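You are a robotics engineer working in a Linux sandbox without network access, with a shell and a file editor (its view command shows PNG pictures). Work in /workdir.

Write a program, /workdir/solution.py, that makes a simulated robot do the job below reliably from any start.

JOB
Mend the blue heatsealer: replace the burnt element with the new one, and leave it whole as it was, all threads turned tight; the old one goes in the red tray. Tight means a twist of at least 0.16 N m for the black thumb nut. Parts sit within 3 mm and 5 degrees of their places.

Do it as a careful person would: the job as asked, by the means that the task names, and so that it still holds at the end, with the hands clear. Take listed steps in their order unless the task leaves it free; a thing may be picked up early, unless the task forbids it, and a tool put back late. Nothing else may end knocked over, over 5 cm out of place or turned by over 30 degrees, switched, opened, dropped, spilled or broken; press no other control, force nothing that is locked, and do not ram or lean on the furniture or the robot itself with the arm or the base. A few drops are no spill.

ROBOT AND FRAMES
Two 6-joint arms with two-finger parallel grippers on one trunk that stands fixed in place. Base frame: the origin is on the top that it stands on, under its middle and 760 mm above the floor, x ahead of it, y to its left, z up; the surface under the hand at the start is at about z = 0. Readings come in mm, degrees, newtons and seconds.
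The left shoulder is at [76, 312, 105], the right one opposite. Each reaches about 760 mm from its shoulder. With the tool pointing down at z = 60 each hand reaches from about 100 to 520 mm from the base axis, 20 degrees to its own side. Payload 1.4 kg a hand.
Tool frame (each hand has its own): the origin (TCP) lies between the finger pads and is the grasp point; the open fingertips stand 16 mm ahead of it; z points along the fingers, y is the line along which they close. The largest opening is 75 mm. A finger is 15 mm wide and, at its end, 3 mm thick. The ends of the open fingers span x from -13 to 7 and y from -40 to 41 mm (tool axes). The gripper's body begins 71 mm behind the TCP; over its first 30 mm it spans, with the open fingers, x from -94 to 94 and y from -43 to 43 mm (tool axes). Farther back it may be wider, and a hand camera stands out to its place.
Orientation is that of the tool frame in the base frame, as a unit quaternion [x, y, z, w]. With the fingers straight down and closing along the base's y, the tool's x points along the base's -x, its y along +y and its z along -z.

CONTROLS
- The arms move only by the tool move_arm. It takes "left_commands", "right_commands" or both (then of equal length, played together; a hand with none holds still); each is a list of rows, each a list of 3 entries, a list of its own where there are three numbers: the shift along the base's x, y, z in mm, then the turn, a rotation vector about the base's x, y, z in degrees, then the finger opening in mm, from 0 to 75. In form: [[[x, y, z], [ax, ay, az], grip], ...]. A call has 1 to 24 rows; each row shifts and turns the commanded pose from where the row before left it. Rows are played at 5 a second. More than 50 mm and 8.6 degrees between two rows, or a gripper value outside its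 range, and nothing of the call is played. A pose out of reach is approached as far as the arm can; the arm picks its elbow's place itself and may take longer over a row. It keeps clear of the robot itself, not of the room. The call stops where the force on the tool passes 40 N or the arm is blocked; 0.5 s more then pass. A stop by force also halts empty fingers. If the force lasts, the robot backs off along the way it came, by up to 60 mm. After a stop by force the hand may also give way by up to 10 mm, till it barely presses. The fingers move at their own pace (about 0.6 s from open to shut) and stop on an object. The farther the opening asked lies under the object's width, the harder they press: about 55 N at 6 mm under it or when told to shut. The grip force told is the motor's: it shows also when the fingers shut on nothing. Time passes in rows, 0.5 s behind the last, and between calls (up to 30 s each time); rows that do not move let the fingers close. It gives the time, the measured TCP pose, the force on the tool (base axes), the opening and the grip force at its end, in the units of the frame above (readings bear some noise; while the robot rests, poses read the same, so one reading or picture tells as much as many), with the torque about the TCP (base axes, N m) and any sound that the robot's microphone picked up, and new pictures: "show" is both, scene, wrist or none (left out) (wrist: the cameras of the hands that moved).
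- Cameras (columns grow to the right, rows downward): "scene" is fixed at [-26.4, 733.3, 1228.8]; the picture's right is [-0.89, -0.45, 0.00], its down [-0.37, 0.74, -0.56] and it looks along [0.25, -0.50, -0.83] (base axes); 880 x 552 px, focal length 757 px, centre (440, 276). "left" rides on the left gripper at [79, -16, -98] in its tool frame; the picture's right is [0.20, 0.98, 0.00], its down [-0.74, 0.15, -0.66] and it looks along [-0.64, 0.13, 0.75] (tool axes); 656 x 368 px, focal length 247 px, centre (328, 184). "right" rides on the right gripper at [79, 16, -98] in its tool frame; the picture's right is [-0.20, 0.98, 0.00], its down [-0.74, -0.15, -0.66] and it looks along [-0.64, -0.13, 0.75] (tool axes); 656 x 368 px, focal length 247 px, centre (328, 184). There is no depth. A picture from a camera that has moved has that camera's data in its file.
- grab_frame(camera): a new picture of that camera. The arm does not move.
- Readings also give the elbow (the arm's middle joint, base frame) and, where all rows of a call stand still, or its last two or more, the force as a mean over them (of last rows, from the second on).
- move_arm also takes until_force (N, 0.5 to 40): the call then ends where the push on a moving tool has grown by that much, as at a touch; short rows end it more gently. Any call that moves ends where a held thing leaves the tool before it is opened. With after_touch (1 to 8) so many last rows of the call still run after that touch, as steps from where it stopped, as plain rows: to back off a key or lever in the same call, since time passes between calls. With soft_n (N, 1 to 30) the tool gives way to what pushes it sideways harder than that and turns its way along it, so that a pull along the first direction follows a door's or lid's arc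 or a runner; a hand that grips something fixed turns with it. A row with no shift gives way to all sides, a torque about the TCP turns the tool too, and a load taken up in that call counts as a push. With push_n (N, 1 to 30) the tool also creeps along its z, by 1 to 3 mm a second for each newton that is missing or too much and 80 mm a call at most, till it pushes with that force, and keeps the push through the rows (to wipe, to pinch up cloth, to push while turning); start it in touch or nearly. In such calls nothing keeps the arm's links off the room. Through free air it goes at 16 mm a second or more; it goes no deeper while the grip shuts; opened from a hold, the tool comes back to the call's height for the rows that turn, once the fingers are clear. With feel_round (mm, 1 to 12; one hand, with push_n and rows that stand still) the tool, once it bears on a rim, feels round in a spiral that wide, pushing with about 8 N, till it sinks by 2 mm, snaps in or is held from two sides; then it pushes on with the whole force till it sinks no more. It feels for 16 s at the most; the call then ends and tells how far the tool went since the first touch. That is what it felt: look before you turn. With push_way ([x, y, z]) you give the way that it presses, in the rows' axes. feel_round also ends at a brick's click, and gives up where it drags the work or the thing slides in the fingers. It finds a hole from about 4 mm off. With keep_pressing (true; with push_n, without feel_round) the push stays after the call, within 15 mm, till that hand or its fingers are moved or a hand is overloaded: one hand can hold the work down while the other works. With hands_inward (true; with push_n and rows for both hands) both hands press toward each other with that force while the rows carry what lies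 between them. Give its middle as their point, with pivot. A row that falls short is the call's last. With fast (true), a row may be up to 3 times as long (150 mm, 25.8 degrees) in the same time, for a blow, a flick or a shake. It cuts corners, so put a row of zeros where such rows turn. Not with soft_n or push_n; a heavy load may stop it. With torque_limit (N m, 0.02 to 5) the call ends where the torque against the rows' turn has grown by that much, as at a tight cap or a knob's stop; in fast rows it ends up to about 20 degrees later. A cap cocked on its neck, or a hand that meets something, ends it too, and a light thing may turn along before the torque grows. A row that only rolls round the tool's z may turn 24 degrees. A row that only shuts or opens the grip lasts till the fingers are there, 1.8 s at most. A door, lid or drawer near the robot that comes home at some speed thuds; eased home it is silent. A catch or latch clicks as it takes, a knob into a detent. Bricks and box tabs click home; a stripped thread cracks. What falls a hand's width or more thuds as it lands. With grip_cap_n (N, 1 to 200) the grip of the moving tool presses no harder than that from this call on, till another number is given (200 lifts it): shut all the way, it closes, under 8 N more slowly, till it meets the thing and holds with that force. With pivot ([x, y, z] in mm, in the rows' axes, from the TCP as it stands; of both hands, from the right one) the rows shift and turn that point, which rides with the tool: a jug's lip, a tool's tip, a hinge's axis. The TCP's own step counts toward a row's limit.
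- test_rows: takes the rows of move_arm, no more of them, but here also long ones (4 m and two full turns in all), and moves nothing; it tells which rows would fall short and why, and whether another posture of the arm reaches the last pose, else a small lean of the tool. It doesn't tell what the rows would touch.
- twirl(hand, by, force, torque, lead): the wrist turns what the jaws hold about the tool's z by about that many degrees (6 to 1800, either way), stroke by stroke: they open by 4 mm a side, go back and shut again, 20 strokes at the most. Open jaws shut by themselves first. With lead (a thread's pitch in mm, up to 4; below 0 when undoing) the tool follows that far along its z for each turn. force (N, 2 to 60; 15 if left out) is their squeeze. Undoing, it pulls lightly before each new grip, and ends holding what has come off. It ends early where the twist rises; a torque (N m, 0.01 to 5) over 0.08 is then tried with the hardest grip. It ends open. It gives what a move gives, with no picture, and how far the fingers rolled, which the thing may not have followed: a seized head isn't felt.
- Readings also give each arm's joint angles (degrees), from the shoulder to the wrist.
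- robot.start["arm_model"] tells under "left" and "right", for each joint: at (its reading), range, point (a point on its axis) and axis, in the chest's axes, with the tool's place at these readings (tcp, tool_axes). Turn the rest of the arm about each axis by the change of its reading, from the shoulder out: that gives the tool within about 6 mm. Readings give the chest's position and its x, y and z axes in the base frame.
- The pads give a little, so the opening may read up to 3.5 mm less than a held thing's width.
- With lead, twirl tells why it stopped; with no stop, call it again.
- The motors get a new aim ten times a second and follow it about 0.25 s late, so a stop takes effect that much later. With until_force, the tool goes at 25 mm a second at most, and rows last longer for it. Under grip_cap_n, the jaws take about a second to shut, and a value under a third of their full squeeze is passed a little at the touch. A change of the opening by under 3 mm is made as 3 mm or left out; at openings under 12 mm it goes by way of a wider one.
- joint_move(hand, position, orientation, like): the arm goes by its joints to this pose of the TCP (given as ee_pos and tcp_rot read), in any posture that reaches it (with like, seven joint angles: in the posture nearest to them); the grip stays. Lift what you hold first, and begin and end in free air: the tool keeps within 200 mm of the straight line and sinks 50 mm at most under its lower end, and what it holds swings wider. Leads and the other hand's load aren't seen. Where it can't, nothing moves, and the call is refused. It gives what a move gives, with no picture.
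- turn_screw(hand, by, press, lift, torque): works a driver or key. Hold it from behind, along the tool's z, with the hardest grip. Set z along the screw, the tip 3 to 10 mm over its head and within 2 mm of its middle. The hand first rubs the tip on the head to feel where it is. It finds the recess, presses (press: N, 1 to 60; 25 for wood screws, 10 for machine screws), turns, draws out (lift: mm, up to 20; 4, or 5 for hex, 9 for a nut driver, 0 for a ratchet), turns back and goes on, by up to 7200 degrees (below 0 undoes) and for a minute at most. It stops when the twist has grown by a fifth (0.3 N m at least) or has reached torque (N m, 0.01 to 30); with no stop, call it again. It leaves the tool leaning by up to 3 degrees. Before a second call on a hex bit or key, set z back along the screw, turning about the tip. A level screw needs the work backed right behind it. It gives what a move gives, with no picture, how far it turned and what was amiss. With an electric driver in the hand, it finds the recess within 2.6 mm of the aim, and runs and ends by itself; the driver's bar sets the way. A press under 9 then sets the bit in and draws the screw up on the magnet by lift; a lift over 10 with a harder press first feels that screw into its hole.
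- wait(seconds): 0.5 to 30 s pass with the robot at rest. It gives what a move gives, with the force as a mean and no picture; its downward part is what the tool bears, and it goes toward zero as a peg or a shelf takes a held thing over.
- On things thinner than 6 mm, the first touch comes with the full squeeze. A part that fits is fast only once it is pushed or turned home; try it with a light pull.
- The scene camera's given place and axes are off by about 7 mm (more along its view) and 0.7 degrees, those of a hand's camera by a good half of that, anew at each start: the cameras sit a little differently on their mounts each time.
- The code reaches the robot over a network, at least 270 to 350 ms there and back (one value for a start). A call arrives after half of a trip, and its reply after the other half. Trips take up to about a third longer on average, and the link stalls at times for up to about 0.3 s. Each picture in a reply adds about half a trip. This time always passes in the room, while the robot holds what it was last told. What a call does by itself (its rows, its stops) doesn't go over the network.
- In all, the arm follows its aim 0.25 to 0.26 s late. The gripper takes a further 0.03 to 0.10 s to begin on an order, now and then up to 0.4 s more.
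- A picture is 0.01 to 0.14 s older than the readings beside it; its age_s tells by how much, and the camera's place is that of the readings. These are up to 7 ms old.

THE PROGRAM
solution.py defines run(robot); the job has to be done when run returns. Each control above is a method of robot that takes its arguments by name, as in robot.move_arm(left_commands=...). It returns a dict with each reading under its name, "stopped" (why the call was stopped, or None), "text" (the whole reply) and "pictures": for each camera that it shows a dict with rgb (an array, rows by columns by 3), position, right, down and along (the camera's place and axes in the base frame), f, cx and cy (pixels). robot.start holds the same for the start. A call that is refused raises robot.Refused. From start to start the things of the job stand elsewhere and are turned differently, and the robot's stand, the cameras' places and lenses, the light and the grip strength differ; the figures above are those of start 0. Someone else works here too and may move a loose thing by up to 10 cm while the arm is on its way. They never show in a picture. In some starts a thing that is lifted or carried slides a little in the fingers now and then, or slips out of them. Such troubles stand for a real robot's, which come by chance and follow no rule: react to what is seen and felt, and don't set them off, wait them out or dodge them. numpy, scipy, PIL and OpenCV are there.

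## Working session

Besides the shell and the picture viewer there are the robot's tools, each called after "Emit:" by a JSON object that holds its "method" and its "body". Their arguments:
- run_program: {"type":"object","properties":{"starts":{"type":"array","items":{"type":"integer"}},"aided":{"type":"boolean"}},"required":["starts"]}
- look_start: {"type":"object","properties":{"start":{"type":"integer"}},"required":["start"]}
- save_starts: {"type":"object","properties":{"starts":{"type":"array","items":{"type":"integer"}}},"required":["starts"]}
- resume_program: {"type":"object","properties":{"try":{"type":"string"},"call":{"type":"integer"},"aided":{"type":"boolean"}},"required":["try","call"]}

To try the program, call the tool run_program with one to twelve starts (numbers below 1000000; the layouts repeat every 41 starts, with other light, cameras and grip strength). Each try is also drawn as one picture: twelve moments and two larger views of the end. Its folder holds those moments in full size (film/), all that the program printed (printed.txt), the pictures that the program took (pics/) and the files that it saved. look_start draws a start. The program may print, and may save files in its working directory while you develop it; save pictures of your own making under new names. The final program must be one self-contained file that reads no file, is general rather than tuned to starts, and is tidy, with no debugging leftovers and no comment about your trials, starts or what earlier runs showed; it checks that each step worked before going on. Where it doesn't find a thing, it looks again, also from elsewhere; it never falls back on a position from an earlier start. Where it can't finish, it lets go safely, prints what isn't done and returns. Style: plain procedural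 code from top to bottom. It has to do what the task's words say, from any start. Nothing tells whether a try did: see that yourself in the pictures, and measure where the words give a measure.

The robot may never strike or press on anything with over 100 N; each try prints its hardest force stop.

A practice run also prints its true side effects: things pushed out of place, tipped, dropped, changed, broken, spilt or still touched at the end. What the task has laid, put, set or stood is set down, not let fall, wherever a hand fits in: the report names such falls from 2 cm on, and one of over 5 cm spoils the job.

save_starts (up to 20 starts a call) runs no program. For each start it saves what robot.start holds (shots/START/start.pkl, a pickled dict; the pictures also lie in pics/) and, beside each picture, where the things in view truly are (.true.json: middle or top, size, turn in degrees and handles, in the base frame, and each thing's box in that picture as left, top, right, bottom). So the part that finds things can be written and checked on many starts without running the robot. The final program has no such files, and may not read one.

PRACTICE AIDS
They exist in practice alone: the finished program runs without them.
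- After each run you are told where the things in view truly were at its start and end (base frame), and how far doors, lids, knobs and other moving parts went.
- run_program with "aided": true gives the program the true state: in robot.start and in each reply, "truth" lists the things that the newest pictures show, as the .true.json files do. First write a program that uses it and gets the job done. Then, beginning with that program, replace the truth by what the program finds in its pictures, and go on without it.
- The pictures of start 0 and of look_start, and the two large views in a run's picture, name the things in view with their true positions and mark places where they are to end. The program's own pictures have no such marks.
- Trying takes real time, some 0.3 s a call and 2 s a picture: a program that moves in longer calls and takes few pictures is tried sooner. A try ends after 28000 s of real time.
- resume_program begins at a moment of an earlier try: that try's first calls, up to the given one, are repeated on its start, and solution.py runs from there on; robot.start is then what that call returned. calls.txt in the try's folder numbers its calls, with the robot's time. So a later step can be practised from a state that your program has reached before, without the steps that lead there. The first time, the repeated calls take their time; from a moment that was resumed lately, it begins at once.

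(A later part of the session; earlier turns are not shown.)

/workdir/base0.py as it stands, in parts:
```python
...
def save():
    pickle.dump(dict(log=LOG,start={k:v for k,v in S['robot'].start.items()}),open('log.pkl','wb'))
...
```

Emit:
{"method": "run_program", "body": {"starts": [501,502,505,508,510,512,516,519,522,526,530,535], "aided": false}}

```text
start 501: the program ran to its end; ended at 1092 s after 580 calls; force stops 0; side effects: none; picture: runs/055_start501/film.png
truly, at the start (base frame, mm): element middle [210.0, -230.0, 18.0], turned -90.0 degrees; brown element cover middle [350.0, -62.0, 65.0], turned -90.0 degrees; clamp frame middle [350.0, -62.0, 68.0], turned -90.0 degrees; black thumb nut middle [350.0, 52.0, 73.0], turned -90.0 degrees; black thumb nut middle [350.0, -176.0, 73.0], turned -90.0 degrees; burnt element middle [350.0, -62.0, 64.0], turned -90.0 degrees; scrap tray top [390.0, -370.0, 4.0], turned 0.0 degrees; red tray middle [390.0, -370.0, 11.0], turned 0.0 degrees; leaflet middle [647.0, -144.0, 133.0], turned -93.0 degrees; blue heatsealer middle [344.0, 54.0, 167.0], turned -90.0 degrees; bead basin middle [726.0, 306.0, 36.0], turned -84.0 degrees; bag of mixed beads middle [726.0, 306.0, 20.0], turned 90.0 degrees; bag of mixed beads middle [737.0, 324.0, 55.0], turned 140.0 degrees; cream flask middle [722.0, 472.0, 73.0], turned 90.0 degrees; filled white mailer middle [377.0, 741.0, 23.0], turned 90.0 degrees
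truly, at the end (base frame, mm): element middle [350.0, -62.0, 64.0], turned -90.0 degrees; brown element cover middle [350.0, -62.0, 65.0], turned -90.0 degrees; clamp frame middle [350.0, -61.0, 68.0], turned -90.0 degrees; black thumb nut middle [350.0, 52.0, 73.0], turned -89.0 degrees; black thumb nut middle [350.0, -176.0, 73.0], turned -29.0 degrees; burnt element middle [391.0, -370.0, 8.0], turned -180.0 degrees; scrap tray top [390.0, -370.0, 4.0], turned 0.0 degrees; red tray middle [390.0, -370.0, 11.0], turned 0.0 degrees; leaflet middle [647.0, -144.0, 133.0], turned -93.0 degrees; blue heatsealer middle [344.0, 53.0, 167.0], turned -90.0 degrees
the end nut is tight at a reading of 0.35 N m
the hinge nut is tight at a reading of 0.34 N m
the sealer is mended

start 502: the program ran to its end; ended at 1133 s after 598 calls; force stops 0; side effects: none; picture: runs/055_start502/film.png
truly, at the start (base frame, mm): element middle [260.0, -130.0, 18.0], turned -90.0 degrees; brown element cover middle [400.0, 38.0, 65.0], turned -90.0 degrees; clamp frame middle [400.0, 38.0, 68.0], turned -90.0 degrees; black thumb nut middle [400.0, 152.0, 73.0], turned -90.0 degrees; black thumb nut middle [400.0, -76.0, 73.0], turned -90.0 degrees; burnt element middle [400.0, 38.0, 64.0], turned -90.0 degrees; scrap tray top [440.0, -270.0, 4.0], turned 0.0 degrees; red tray middle [440.0, -270.0, 11.0], turned 0.0 degrees; blue heatsealer middle [394.0, 154.0, 167.0], turned -90.0 degrees; leaflet middle [727.0, -52.0, 133.0], turned -103.0 degrees; filled white mailer middle [427.0, 841.0, 23.0], turned 90.0 degrees
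truly, at the end (base frame, mm): element middle [401.0, 39.0, 64.0], turned -90.0 degrees; brown element cover middle [401.0, 38.0, 65.0], turned -90.0 degrees; clamp frame middle [400.0, 38.0, 68.0], turned -90.0 degrees; black thumb nut middle [400.0, 152.0, 73.0], turned -65.0 degrees; black thumb nut middle [400.0, -76.0, 73.0], turned -128.0 degrees; burnt element middle [440.0, -269.0, 8.0], turned 180.0 degrees; scrap tray top [440.0, -270.0, 4.0], turned 0.0 degrees; red tray middle [440.0, -270.0, 11.0], turned 0.0 degrees; filled white mailer middle [427.0, 841.0, 23.0], turned 90.0 degrees; blue heatsealer middle [394.0, 153.0, 167.0], turned -90.0 degrees
the end nut is tight at a reading of 0.35 N m
the hinge nut is tight at a reading of 0.35 N m
the sealer is mended

start 505: the program ran to its end; ended at 1075 s after 558 calls; force stops 0; side effects: none; picture: runs/055_start505/film.png
truly, at the start (base frame, mm): element middle [210.0, -130.0, 18.0], turned -90.0 degrees; brown element cover middle [350.0, 38.0, 65.0], turned -90.0 degrees; clamp frame middle [350.0, 38.0, 68.0], turned -90.0 degrees; black thumb nut middle [350.0, 152.0, 73.0], turned -90.0 degrees; black thumb nut middle [350.0, -76.0, 73.0], turned -90.0 degrees; burnt element middle [350.0, 38.0, 64.0], turned -90.0 degrees; scrap tray top [390.0, -270.0, 4.0], turned 0.0 degrees; blue heatsealer middle [344.0, 154.0, 167.0], turned -90.0 degrees; red tray middle [390.0, -270.0, 11.0], turned 0.0 degrees; leaflet middle [687.0, -6.0, 133.0], turned -100.0 degrees; bead basin middle [726.0, 406.0, 36.0], turned -84.0 degrees; bag of mixed beads middle [726.0, 406.0, 20.0], turned 90.0 degrees; bag of mixed beads middle [737.0, 424.0, 55.0], turned 140.0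 degrees
truly, at the end (base frame, mm): element middle [351.0, 38.0, 64.0], turned -90.0 degrees; brown element cover middle [351.0, 38.0, 65.0], turned -90.0 degrees; clamp frame middle [351.0, 38.0, 68.0], turned -90.0 degrees; black thumb nut middle [350.0, 152.0, 73.0], turned -81.0 degrees; burnt element middle [391.0, -270.0, 8.0], turned 180.0 degrees; scrap tray top [390.0, -270.0, 4.0], turned 0.0 degrees; red tray middle [390.0, -270.0, 11.0], turned 0.0 degrees; filled white mailer middle [377.0, 841.0, 23.0], turned 90.0 degrees; blue heatsealer middle [344.0, 153.0, 167.0], turned -90.0 degrees
the end nut is tight at a reading of 0.39 N m
the hinge nut is tight at a reading of 0.36 N m
the sealer is mended

start 508: the program ran to its end; ended at 1095 s after 574 calls; force stops 0; side effects: none; picture: runs/055_start508/film.png
truly, at the start (base frame, mm): element middle [210.0, -130.0, 18.0], turned -90.0 degrees; brown element cover middle [350.0, 38.0, 65.0], turned -90.0 degrees; clamp frame middle [350.0, 38.0, 68.0], turned -90.0 degrees; black thumb nut middle [350.0, 152.0, 73.0], turned -90.0 degrees; black thumb nut middle [350.0, -76.0, 73.0], turned -90.0 degrees; burnt element middle [350.0, 38.0, 64.0], turned -90.0 degrees; scrap tray top [390.0, -270.0, 4.0], turned 0.0 degrees; red tray middle [390.0, -270.0, 11.0], turned 0.0 degrees; blue heatsealer middle [344.0, 154.0, 167.0], turned -90.0 degrees; leaflet middle [620.0, 21.0, 133.0], turned -105.0 degrees; bead basin middle [726.0, 406.0, 36.0], turned -84.0 degrees; bag of mixed beads middle [726.0, 406.0, 20.0], turned 90.0 degrees; bag of mixed beads middle [737.0, 424.0, 55.0], turned 140.0 degrees
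truly, at the end (base frame, mm): element middle [350.0, 38.0, 64.0], turned -90.0 degrees; brown element cover middle [349.0, 38.0, 65.0], turned -90.0 degrees; clamp frame middle [350.0, 38.0, 68.0], turned -90.0 degrees; black thumb nut middle [350.0, 152.0, 73.0], turned -60.0 degrees; burnt element middle [390.0, -270.0, 8.0], turned -180.0 degrees; scrap tray top [390.0, -270.0, 4.0], turned 0.0 degrees; red tray middle [390.0, -270.0, 11.0], turned 0.0 degrees; filled white mailer middle [377.0, 841.0, 23.0], turned 90.0 degrees; blue heatsealer middle [344.0, 153.0, 167.0], turned -90.0 degrees
the end nut is tight at a reading of 0.35 N m
the hinge nut is tight at a reading of 0.34 N m
the sealer is mended

start 510: the program ran to its end; ended at 1083 s after 555 calls; force stops 0; side effects: none; picture: runs/055_start510/film.png
truly, at the start (base frame, mm): element middle [210.0, -180.0, 18.0], turned -90.0 degrees; brown element cover middle [350.0, -12.0, 65.0], turned -90.0 degrees; clamp frame middle [350.0, -12.0, 68.0], turned -90.0 degrees; black thumb nut middle [350.0, 102.0, 73.0], turned -90.0 degrees; black thumb nut middle [350.0, -126.0, 73.0], turned -90.0 degrees; burnt element middle [350.0, -12.0, 64.0], turned -90.0 degrees; scrap tray top [390.0, -320.0, 4.0], turned 0.0 degrees; red tray middle [390.0, -320.0, 11.0], turned 0.0 degrees; blue heatsealer middle [344.0, 104.0, 167.0], turned -90.0 degrees; leaflet middle [644.0, -76.0, 133.0], turned -94.0 degrees; bead basin middle [726.0, 356.0, 36.0], turned -84.0 degrees; bag of mixed beads middle [737.0, 374.0, 55.0], turned 140.0 degrees; black flask lid middle [722.0, 522.0, 155.0], turned 90.0 degrees
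truly, at the end (base frame, mm): element middle [351.0, -12.0, 64.0], turned -90.0 degrees; brown element cover middle [351.0, -12.0, 65.0], turned -90.0 degrees; clamp frame middle [351.0, -12.0, 68.0], turned -90.0 degrees; black thumb nut middle [350.0, 102.0, 73.0], turned -162.0 degrees; black thumb nut middle [350.0, -126.0, 73.0], turned -36.0 degrees; burnt element middle [390.0, -317.0, 8.0], turned 180.0 degrees; scrap tray top [391.0, -317.0, 4.0], turned 0.0 degrees; red tray middle [391.0, -317.0, 11.0], turned 0.0 degrees; filled white mailer middle [377.0, 791.0, 23.0], turned 90.0 degrees
the end nut is tight at a reading of 0.38 N m
the hinge nut is tight at a reading of 0.35 N m
the sealer is mended

start 512: the program ran to its end; ended at 1131 s after 610 calls; force stops 0; side effects: none; picture: runs/055_start512/film.png
truly, at the start (base frame, mm): element middle [260.0, -130.0, 18.0], turned -90.0 degrees; brown element cover middle [400.0, 38.0, 65.0], turned -90.0 degrees; clamp frame middle [400.0, 38.0, 68.0], turned -90.0 degrees; black thumb nut middle [400.0, 152.0, 73.0], turned -90.0 degrees; black thumb nut middle [400.0, -76.0, 73.0], turned -90.0 degrees; burnt element middle [400.0, 38.0, 64.0], turned -90.0 degrees; scrap tray top [440.0, -270.0, 4.0], turned 0.0 degrees; red tray middle [440.0, -270.0, 11.0], turned 0.0 degrees; blue heatsealer middle [394.0, 154.0, 167.0], turned -90.0 degrees; leaflet middle [728.0, -58.0, 133.0], turned -93.0 degrees; filled white mailer middle [427.0, 841.0, 23.0], turned 90.0 degrees
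truly, at the end (base frame, mm): element middle [400.0, 39.0, 64.0], turned -90.0 degrees; brown element cover middle [401.0, 39.0, 65.0], turned -90.0 degrees; clamp frame middle [399.0, 38.0, 68.0], turned -90.0 degrees; black thumb nut middle [400.0, 152.0, 73.0], turned -142.0 degrees; black thumb nut middle [400.0, -76.0, 73.0], turned -53.0 degrees; burnt element middle [440.0, -271.0, 8.0], turned 180.0 degrees; scrap tray top [440.0, -270.0, 4.0], turned 0.0 degrees; red tray middle [440.0, -270.0, 11.0], turned 0.0 degrees; filled white mailer middle [427.0, 841.0, 23.0], turned 90.0 degrees; blue heatsealer middle [394.0, 153.0, 167.0], turned -90.0 degrees
the end nut is tight at a reading of 0.37 N m
the hinge nut is tight at a reading of 0.34 N m
the sealer is mended

start 516: the program ran to its end; ended at 1158 s after 619 calls; force stops 0; side effects: none; picture: runs/055_start516/film.png
truly, at the start (base frame, mm): element middle [260.0, -80.0, 18.0], turned -90.0 degrees; brown element cover middle [400.0, 88.0, 65.0], turned -90.0 degrees; clamp frame middle [400.0, 88.0, 68.0], turned -90.0 degrees; black thumb nut middle [400.0, 202.0, 73.0], turned -90.0 degrees; black thumb nut middle [400.0, -26.0, 73.0], turned -90.0 degrees; burnt element middle [400.0, 88.0, 64.0], turned -90.0 degrees; scrap tray top [440.0, -220.0, 4.0], turned 0.0 degrees; blue heatsealer middle [394.0, 204.0, 167.0], turned -90.0 degrees; red tray middle [440.0, -220.0, 11.0], turned 0.0 degrees; leaflet middle [649.0, 60.0, 133.0], turned -97.0 degrees
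truly, at the end (base frame, mm): element middle [400.0, 88.0, 64.0], turned -90.0 degrees; brown element cover middle [400.0, 88.0, 65.0], turned -90.0 degrees; clamp frame middle [400.0, 88.0, 68.0], turned -90.0 degrees; black thumb nut middle [400.0, 202.0, 73.0], turned -55.0 degrees; black thumb nut middle [400.0, -26.0, 73.0], turned -94.0 degrees; burnt element middle [439.0, -220.0, 8.0], turned -180.0 degrees; scrap tray top [440.0, -220.0, 4.0], turned 0.0 degrees; red tray middle [440.0, -220.0, 11.0], turned 0.0 degrees; blue heatsealer middle [394.0, 203.0, 167.0], turned -90.0 degrees; filled white mailer middle [427.0, 891.0, 23.0], turned 90.0 degrees
the end nut is tight at a reading of 0.39 N m
the hinge nut is tight at a reading of 0.38 N m
the sealer is mended

start 519: the program ran to its end; ended at 1200 s after 626 calls; force stops 0; side effects: none; picture: runs/055_start519/film.png
truly, at the start (base frame, mm): element middle [210.0, -180.0, 18.0], turned -90.0 degrees; brown element cover middle [350.0, -12.0, 65.0], turned -90.0 degrees; clamp frame middle [350.0, -12.0, 68.0], turned -90.0 degrees; black thumb nut middle [350.0, 102.0, 73.0], turned -90.0 degrees; black thumb nut middle [350.0, -126.0, 73.0], turned -90.0 degrees; burnt element middle [350.0, -12.0, 64.0], turned -90.0 degrees; scrap tray top [390.0, -320.0, 4.0], turned 0.0 degrees; red tray middle [390.0, -320.0, 11.0], turned 0.0 degrees; blue heatsealer middle [344.0, 104.0, 167.0], turned -90.0 degrees; leaflet middle [672.0, -44.0, 133.0], turned -91.0 degrees; bead basin middle [726.0, 356.0, 36.0], turned -84.0 degrees; bag of mixed beads middle [726.0, 356.0, 20.0], turned 90.0 degrees; bag of mixed beads middle [737.0, 374.0, 55.0], turned 140.0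 degrees
truly, at the end (base frame, mm): element middle [350.0, -12.0, 64.0], turned -90.0 degrees; brown element cover middle [351.0, -12.0, 65.0], turned -90.0 degrees; clamp frame middle [350.0, -13.0, 68.0], turned -90.0 degrees; black thumb nut middle [350.0, 102.0, 73.0], turned -78.0 degrees; black thumb nut middle [350.0, -126.0, 73.0], turned 6.0 degrees; burnt element middle [389.0, -320.0, 8.0], turned 180.0 degrees; scrap tray top [390.0, -320.0, 4.0], turned 0.0 degrees; red tray middle [390.0, -320.0, 11.0], turned 0.0 degrees; filled white mailer middle [377.0, 791.0, 23.0], turned 90.0 degrees
trouble: the end nut slipped out of the fingers
trouble: the cover slipped out of the fingers
the end nut is tight at a reading of 0.36 N m
the hinge nut is tight at a reading of 0.35 N m
the sealer is mended

start 522: the program ran to its end; ended at 1112 s after 597 calls; force stops 0; side effects: none; picture: runs/055_start522/film.png
truly, at the start (base frame, mm): element middle [260.0, -80.0, 18.0], turned -90.0 degrees; brown element cover middle [400.0, 88.0, 65.0], turned -90.0 degrees; clamp frame middle [400.0, 88.0, 68.0], turned -90.0 degrees; black thumb nut middle [400.0, 202.0, 73.0], turned -90.0 degrees; black thumb nut middle [400.0, -26.0, 73.0], turned -90.0 degrees; burnt element middle [400.0, 88.0, 64.0], turned -90.0 degrees; scrap tray top [440.0, -220.0, 4.0], turned 0.0 degrees; blue heatsealer middle [394.0, 204.0, 167.0], turned -90.0 degrees; red tray middle [440.0, -220.0, 11.0], turned 0.0 degrees; leaflet middle [706.0, 49.0, 133.0], turned -85.0 degrees
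truly, at the end (base frame, mm): element middle [400.0, 88.0, 64.0], turned -90.0 degrees; brown element cover middle [400.0, 88.0, 65.0], turned -90.0 degrees; clamp frame middle [401.0, 88.0, 68.0], turned -90.0 degrees; black thumb nut middle [400.0, 202.0, 73.0], turned -57.0 degrees; black thumb nut middle [400.0, -26.0, 73.0], turned -126.0 degrees; burnt element middle [441.0, -221.0, 8.0], turned 180.0 degrees; scrap tray top [440.0, -220.0, 4.0], turned 0.0 degrees; red tray middle [440.0, -220.0, 11.0], turned 0.0 degrees; blue heatsealer middle [394.0, 203.0, 167.0], turned -90.0 degrees; filled white mailer middle [427.0, 891.0, 23.0], turned 90.0 degrees
the end nut is tight at a reading of 0.36 N m
the hinge nut is tight at a reading of 0.38 N m
the sealer is mended

start 526: the program ran to its end; ended at 1185 s after 631 calls; force stops 0; side effects: none; picture: runs/055_start526/film.png
truly, at the start (base frame, mm): element middle [260.0, -130.0, 18.0], turned -90.0 degrees; brown element cover middle [400.0, 38.0, 65.0], turned -90.0 degrees; clamp frame middle [400.0, 38.0, 68.0], turned -90.0 degrees; black thumb nut middle [400.0, 152.0, 73.0], turned -90.0 degrees; black thumb nut middle [400.0, -76.0, 73.0], turned -90.0 degrees; burnt element middle [400.0, 38.0, 64.0], turned -90.0 degrees; scrap tray top [440.0, -270.0, 4.0], turned 0.0 degrees; red tray middle [440.0, -270.0, 11.0], turned 0.0 degrees; blue heatsealer middle [394.0, 154.0, 167.0], turned -90.0 degrees; leaflet middle [668.0, 19.0, 133.0], turned -104.0 degrees; filled white mailer middle [427.0, 841.0, 23.0], turned 90.0 degrees
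truly, at the end (base frame, mm): element middle [400.0, 38.0, 64.0], turned -90.0 degrees; brown element cover middle [400.0, 38.0, 65.0], turned -90.0 degrees; clamp frame middle [401.0, 37.0, 68.0], turned -90.0 degrees; black thumb nut middle [400.0, 152.0, 73.0], turned -61.0 degrees; black thumb nut middle [400.0, -76.0, 73.0], turned -36.0 degrees; burnt element middle [440.0, -271.0, 8.0], turned 180.0 degrees; scrap tray top [440.0, -270.0, 4.0], turned 0.0 degrees; red tray middle [440.0, -270.0, 11.0], turned 0.0 degrees; filled white mailer middle [427.0, 841.0, 23.0], turned 90.0 degrees
trouble: the cover slipped out of the fingers
trouble: the cover slipped out of the fingers
trouble: the cover does not sit right
the end nut is tight at a reading of 0.35 N m
the hinge nut is tight at a reading of 0.43 N m
the sealer is mended

start 530: the program ran to its end; ended at 1146 s after 612 calls; force stops 0; side effects: none; picture: runs/055_start530/film.png
truly, at the start (base frame, mm): element middle [260.0, -130.0, 18.0], turned -90.0 degrees; brown element cover middle [400.0, 38.0, 65.0], turned -90.0 degrees; clamp frame middle [400.0, 38.0, 68.0], turned -90.0 degrees; black thumb nut middle [400.0, 152.0, 73.0], turned -90.0 degrees; black thumb nut middle [400.0, -76.0, 73.0], turned -90.0 degrees; burnt element middle [400.0, 38.0, 64.0], turned -90.0 degrees; scrap tray top [440.0, -270.0, 4.0], turned 0.0 degrees; red tray middle [440.0, -270.0, 11.0], turned 0.0 degrees; leaflet middle [707.0, -93.0, 133.0], turned -96.0 degrees; blue heatsealer middle [394.0, 154.0, 167.0], turned -90.0 degrees; filled white mailer middle [427.0, 841.0, 23.0], turned 90.0 degrees
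truly, at the end (base frame, mm): element middle [401.0, 38.0, 64.0], turned -90.0 degrees; brown element cover middle [400.0, 38.0, 65.0], turned -90.0 degrees; clamp frame middle [400.0, 38.0, 68.0], turned -90.0 degrees; black thumb nut middle [400.0, 152.0, 73.0], turned -134.0 degrees; black thumb nut middle [400.0, -76.0, 73.0], turned -127.0 degrees; burnt element middle [442.0, -270.0, 8.0], turned 180.0 degrees; scrap tray top [440.0, -270.0, 4.0], turned 0.0 degrees; red tray middle [440.0, -270.0, 11.0], turned 0.0 degrees; filled white mailer middle [427.0, 841.0, 23.0], turned 90.0 degrees; blue heatsealer middle [394.0, 153.0, 167.0], turned -90.0 degrees
the end nut is tight at a reading of 0.35 N m
the hinge nut is tight at a reading of 0.34 N m
the sealer is mended

start 535: the program ran to its end; ended at 1125 s after 587 calls; force stops 0; side effects: none; picture: runs/055_start535/film.png
truly, at the start (base frame, mm): element middle [260.0, -130.0, 18.0], turned -90.0 degrees; brown element cover middle [400.0, 38.0, 65.0], turned -90.0 degrees; clamp frame middle [400.0, 38.0, 68.0], turned -90.0 degrees; black thumb nut middle [400.0, 152.0, 73.0], turned -90.0 degrees; black thumb nut middle [400.0, -76.0, 73.0], turned -90.0 degrees; burnt element middle [400.0, 38.0, 64.0], turned -90.0 degrees; scrap tray top [440.0, -270.0, 4.0], turned 0.0 degrees; red tray middle [440.0, -270.0, 11.0], turned 0.0 degrees; leaflet middle [594.0, 11.0, 133.0], turned -82.0 degrees; blue heatsealer middle [394.0, 154.0, 167.0], turned -90.0 degrees; filled white mailer middle [427.0, 841.0, 23.0], turned 90.0 degrees
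truly, at the end (base frame, mm): element middle [401.0, 38.0, 64.0], turned -90.0 degrees; brown element cover middle [401.0, 38.0, 65.0], turned -90.0 degrees; clamp frame middle [401.0, 37.0, 68.0], turned -90.0 degrees; black thumb nut middle [400.0, 152.0, 73.0], turned -162.0 degrees; black thumb nut middle [400.0, -76.0, 73.0], turned -141.0 degrees; burnt element middle [442.0, -270.0, 8.0], turned 180.0 degrees; scrap tray top [440.0, -270.0, 4.0], turned 0.0 degrees; red tray middle [440.0, -270.0, 11.0], turned 0.0 degrees; filled white mailer middle [427.0, 841.0, 23.0], turned 90.0 degrees; blue heatsealer middle [394.0, 153.0, 167.0], turned -90.0 degrees
trouble: the hinge nut slipped out of the fingers
trouble: the new element does not sit right
the end nut is tight at a reading of 0.35 N m
the hinge nut is tight at a reading of 0.41 N m
the sealer is mended
```

```bash
cd /workdir; ls; cmp solution.py solution_054.py && echo same; ls runs/055_start505/ runs/055_start505/pics | tail -20; ls runs/055_start508/pics | tail -8
```

```text
V.pkl
armfit.py
armfit2.py
ba0.py
ba1.py
ba2.pkl
ba2.py
base0.py
build.sh
crop.py
dev.py
e1.py
e10.py
e2.py
e3.py
e4.py
e5.py
e6.py
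e7.py
e8.py
e9.py
ed.py
el.pkl
eng0.py
exp1.py
exp2.py
exp3.py
exp4.py
final.py
fing.pkl
fingers_fit.py
geo0.py
joints.txt
kin.py
lg.sh
lib.py
log.txt
main.py
mont.py
nutfeat.pkl
nuthits.pkl
o0
o1
o1.txt
o2.txt
obs.pkl
p1.py
p2.py
p3.py
p4.py
p5.py
p6.py
pics
runs
shots
solution.py
solution_054.py
src
src_old1
src_old2
src_old3
src_old4
src_old5
src_old6
src_old7
st.sh
start0
t1.py
t10.py
t11.py
t12.py
t13.py
t14.py
t15.py
t16.py
t17.py
t18.py
t19.py
t2.py
t20.py
t21.py
t22.py
t23.py
t24.py
t25.py
t26.py
t27.py
t28.py
t29.py
t3.py
t30.py
t31.py
t32.py
t33.py
t4.py
t40.py
t41.py
t42.py
t43.py
t44.py
t45.py
t46.py
t47.py
t48.py
t49.py
t5.py
t50.pkl
t50.py
t51.py
t52.py
t53.py
t54.py
t55.py
t56.py
t57.py
t58.py
t6.py
t60.py
t61.py
t62.py
t63.py
t64.py
t65.py
t66.py
t67.py
t68.py
t69.py
t7.py
t70.py
t71.py
t72.py
t72_0.pkl
t72_1.pkl
t73.py
t74.py
t75.py
t8.py
t9.py
tt.py
v
vd.py
vl.py
vz.py
zoom.py
same
525_left.json
525_left.png
528_left.json
528_left.png
537_left.json
537_left.png
541_left.json
541_left.png
544_left.json
544_left.png
546_left.json
546_left.png
548_left.json
548_left.png
550_left.json
550_left.png
552_left.json
552_left.png
613_left.json
613_left.png
564_left.json
564_left.png
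566_left.json
566_left.png
568_left.json
568_left.png
631_left.json
631_left.png
```

View /workdir/runs/055_start505/film.png

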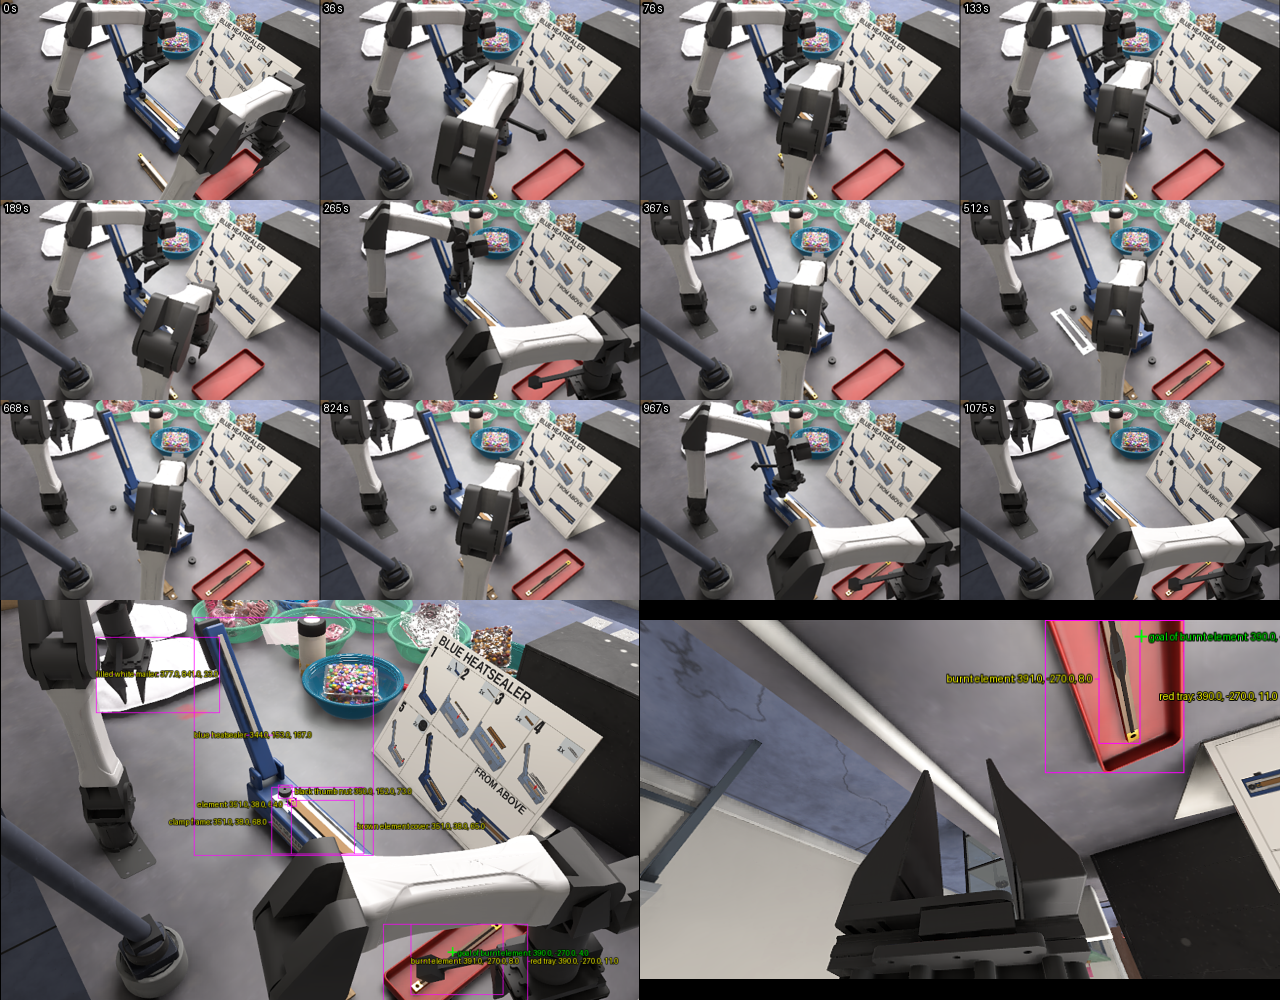

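View /workdir/runs/055_start508/film.png

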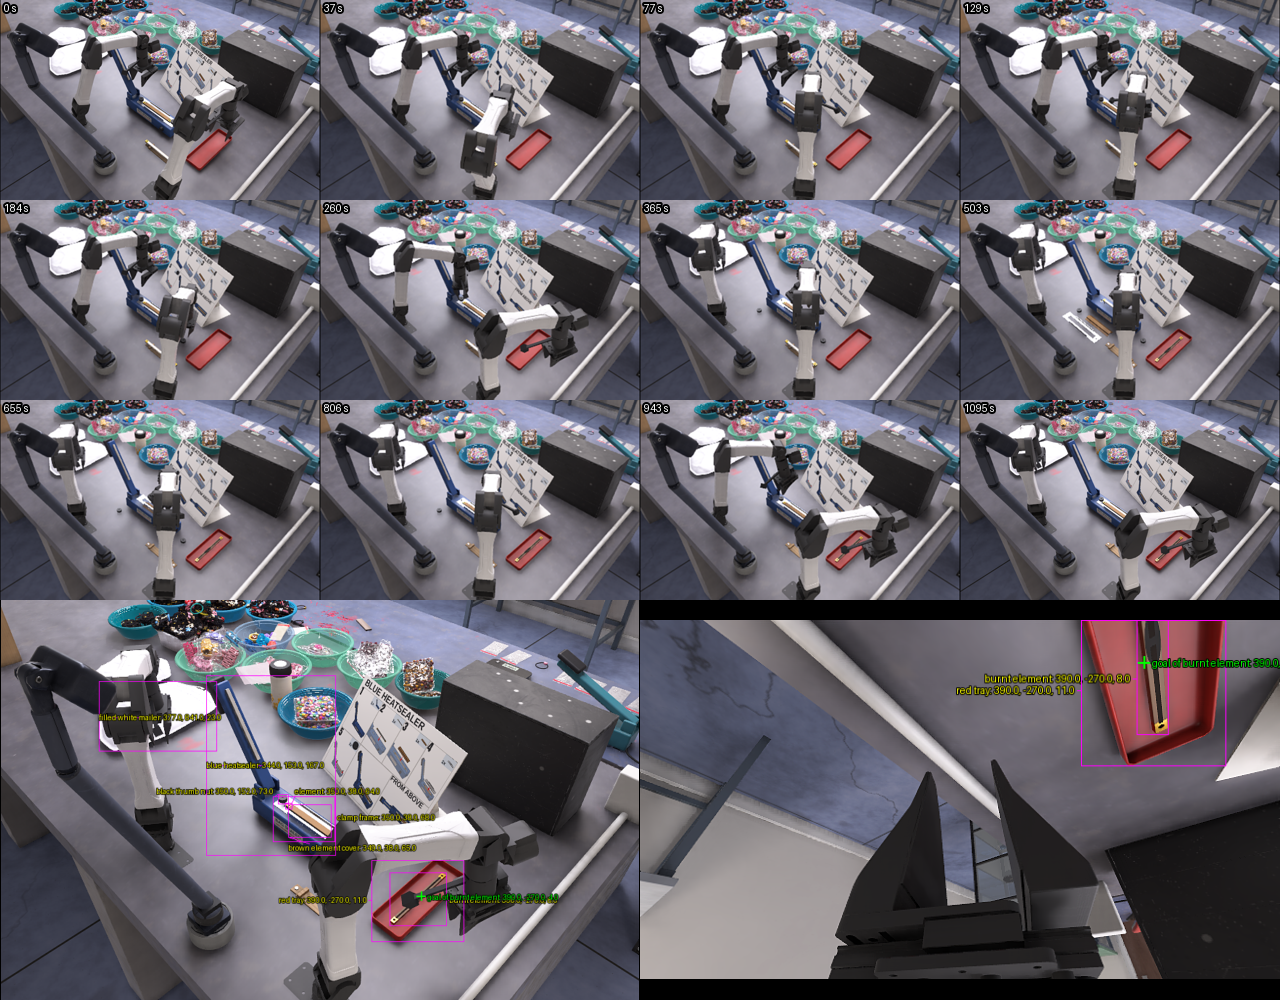

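```bash
cd /workdir; for s in 505 508; do echo == $s; ls runs/055_start$s/pics/*_right.png | tail -3; ls runs/055_start$s/pics/*_left.png | tail -2; tail -15 runs/055_start$s/printed.txt; done
python3 - <<'E'
from PIL import Image
import glob
ims=[]
for s in (505,508):
    r=sorted(glob.glob(f'/workdir/runs/055_start{s}/pics/*_right.png'))[-1]
    l=sorted(glob.glob(f'/workdir/runs/055_start{s}/pics/*_left.png'))[-1]
    ims.append([Image.open(r).convert('RGB'),Image.open(l).convert('RGB')])
W,H=ims[0][0].size
m=Image.new('RGB',(2*W,2*H))
for i,row in enumerate(ims):
    for j,im in enumerate(row): m.paste(im,(j*W,i*H))
m.save('/workdir/v/end_505_508.png')
E
```

```text
== 505
runs/055_start505/pics/449_right.png
runs/055_start505/pics/451_right.png
runs/055_start505/pics/508_right.png
runs/055_start505/pics/552_left.png
runs/055_start505/pics/613_left.png
the end nut is tight at a reading of 0.39 N m
the hinge nut is tight at a reading of 0.36 N m
the sealer is mended
== 508
runs/055_start508/pics/459_right.png
runs/055_start508/pics/461_right.png
runs/055_start508/pics/525_right.png
runs/055_start508/pics/568_left.png
runs/055_start508/pics/631_left.png
the end nut is tight at a reading of 0.35 N m
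the hinge nut is tight at a reading of 0.34 N m
the sealer is mended
```

View /workdir/v/end_505_508.png

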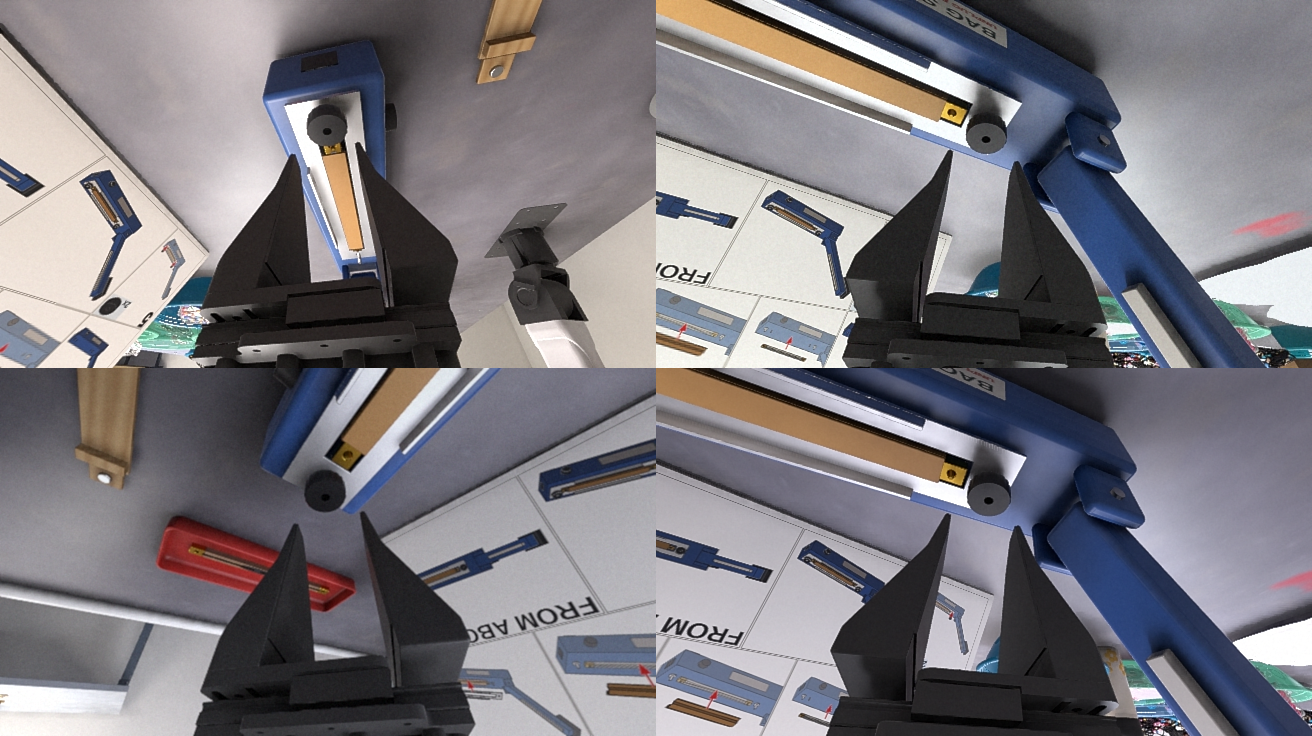

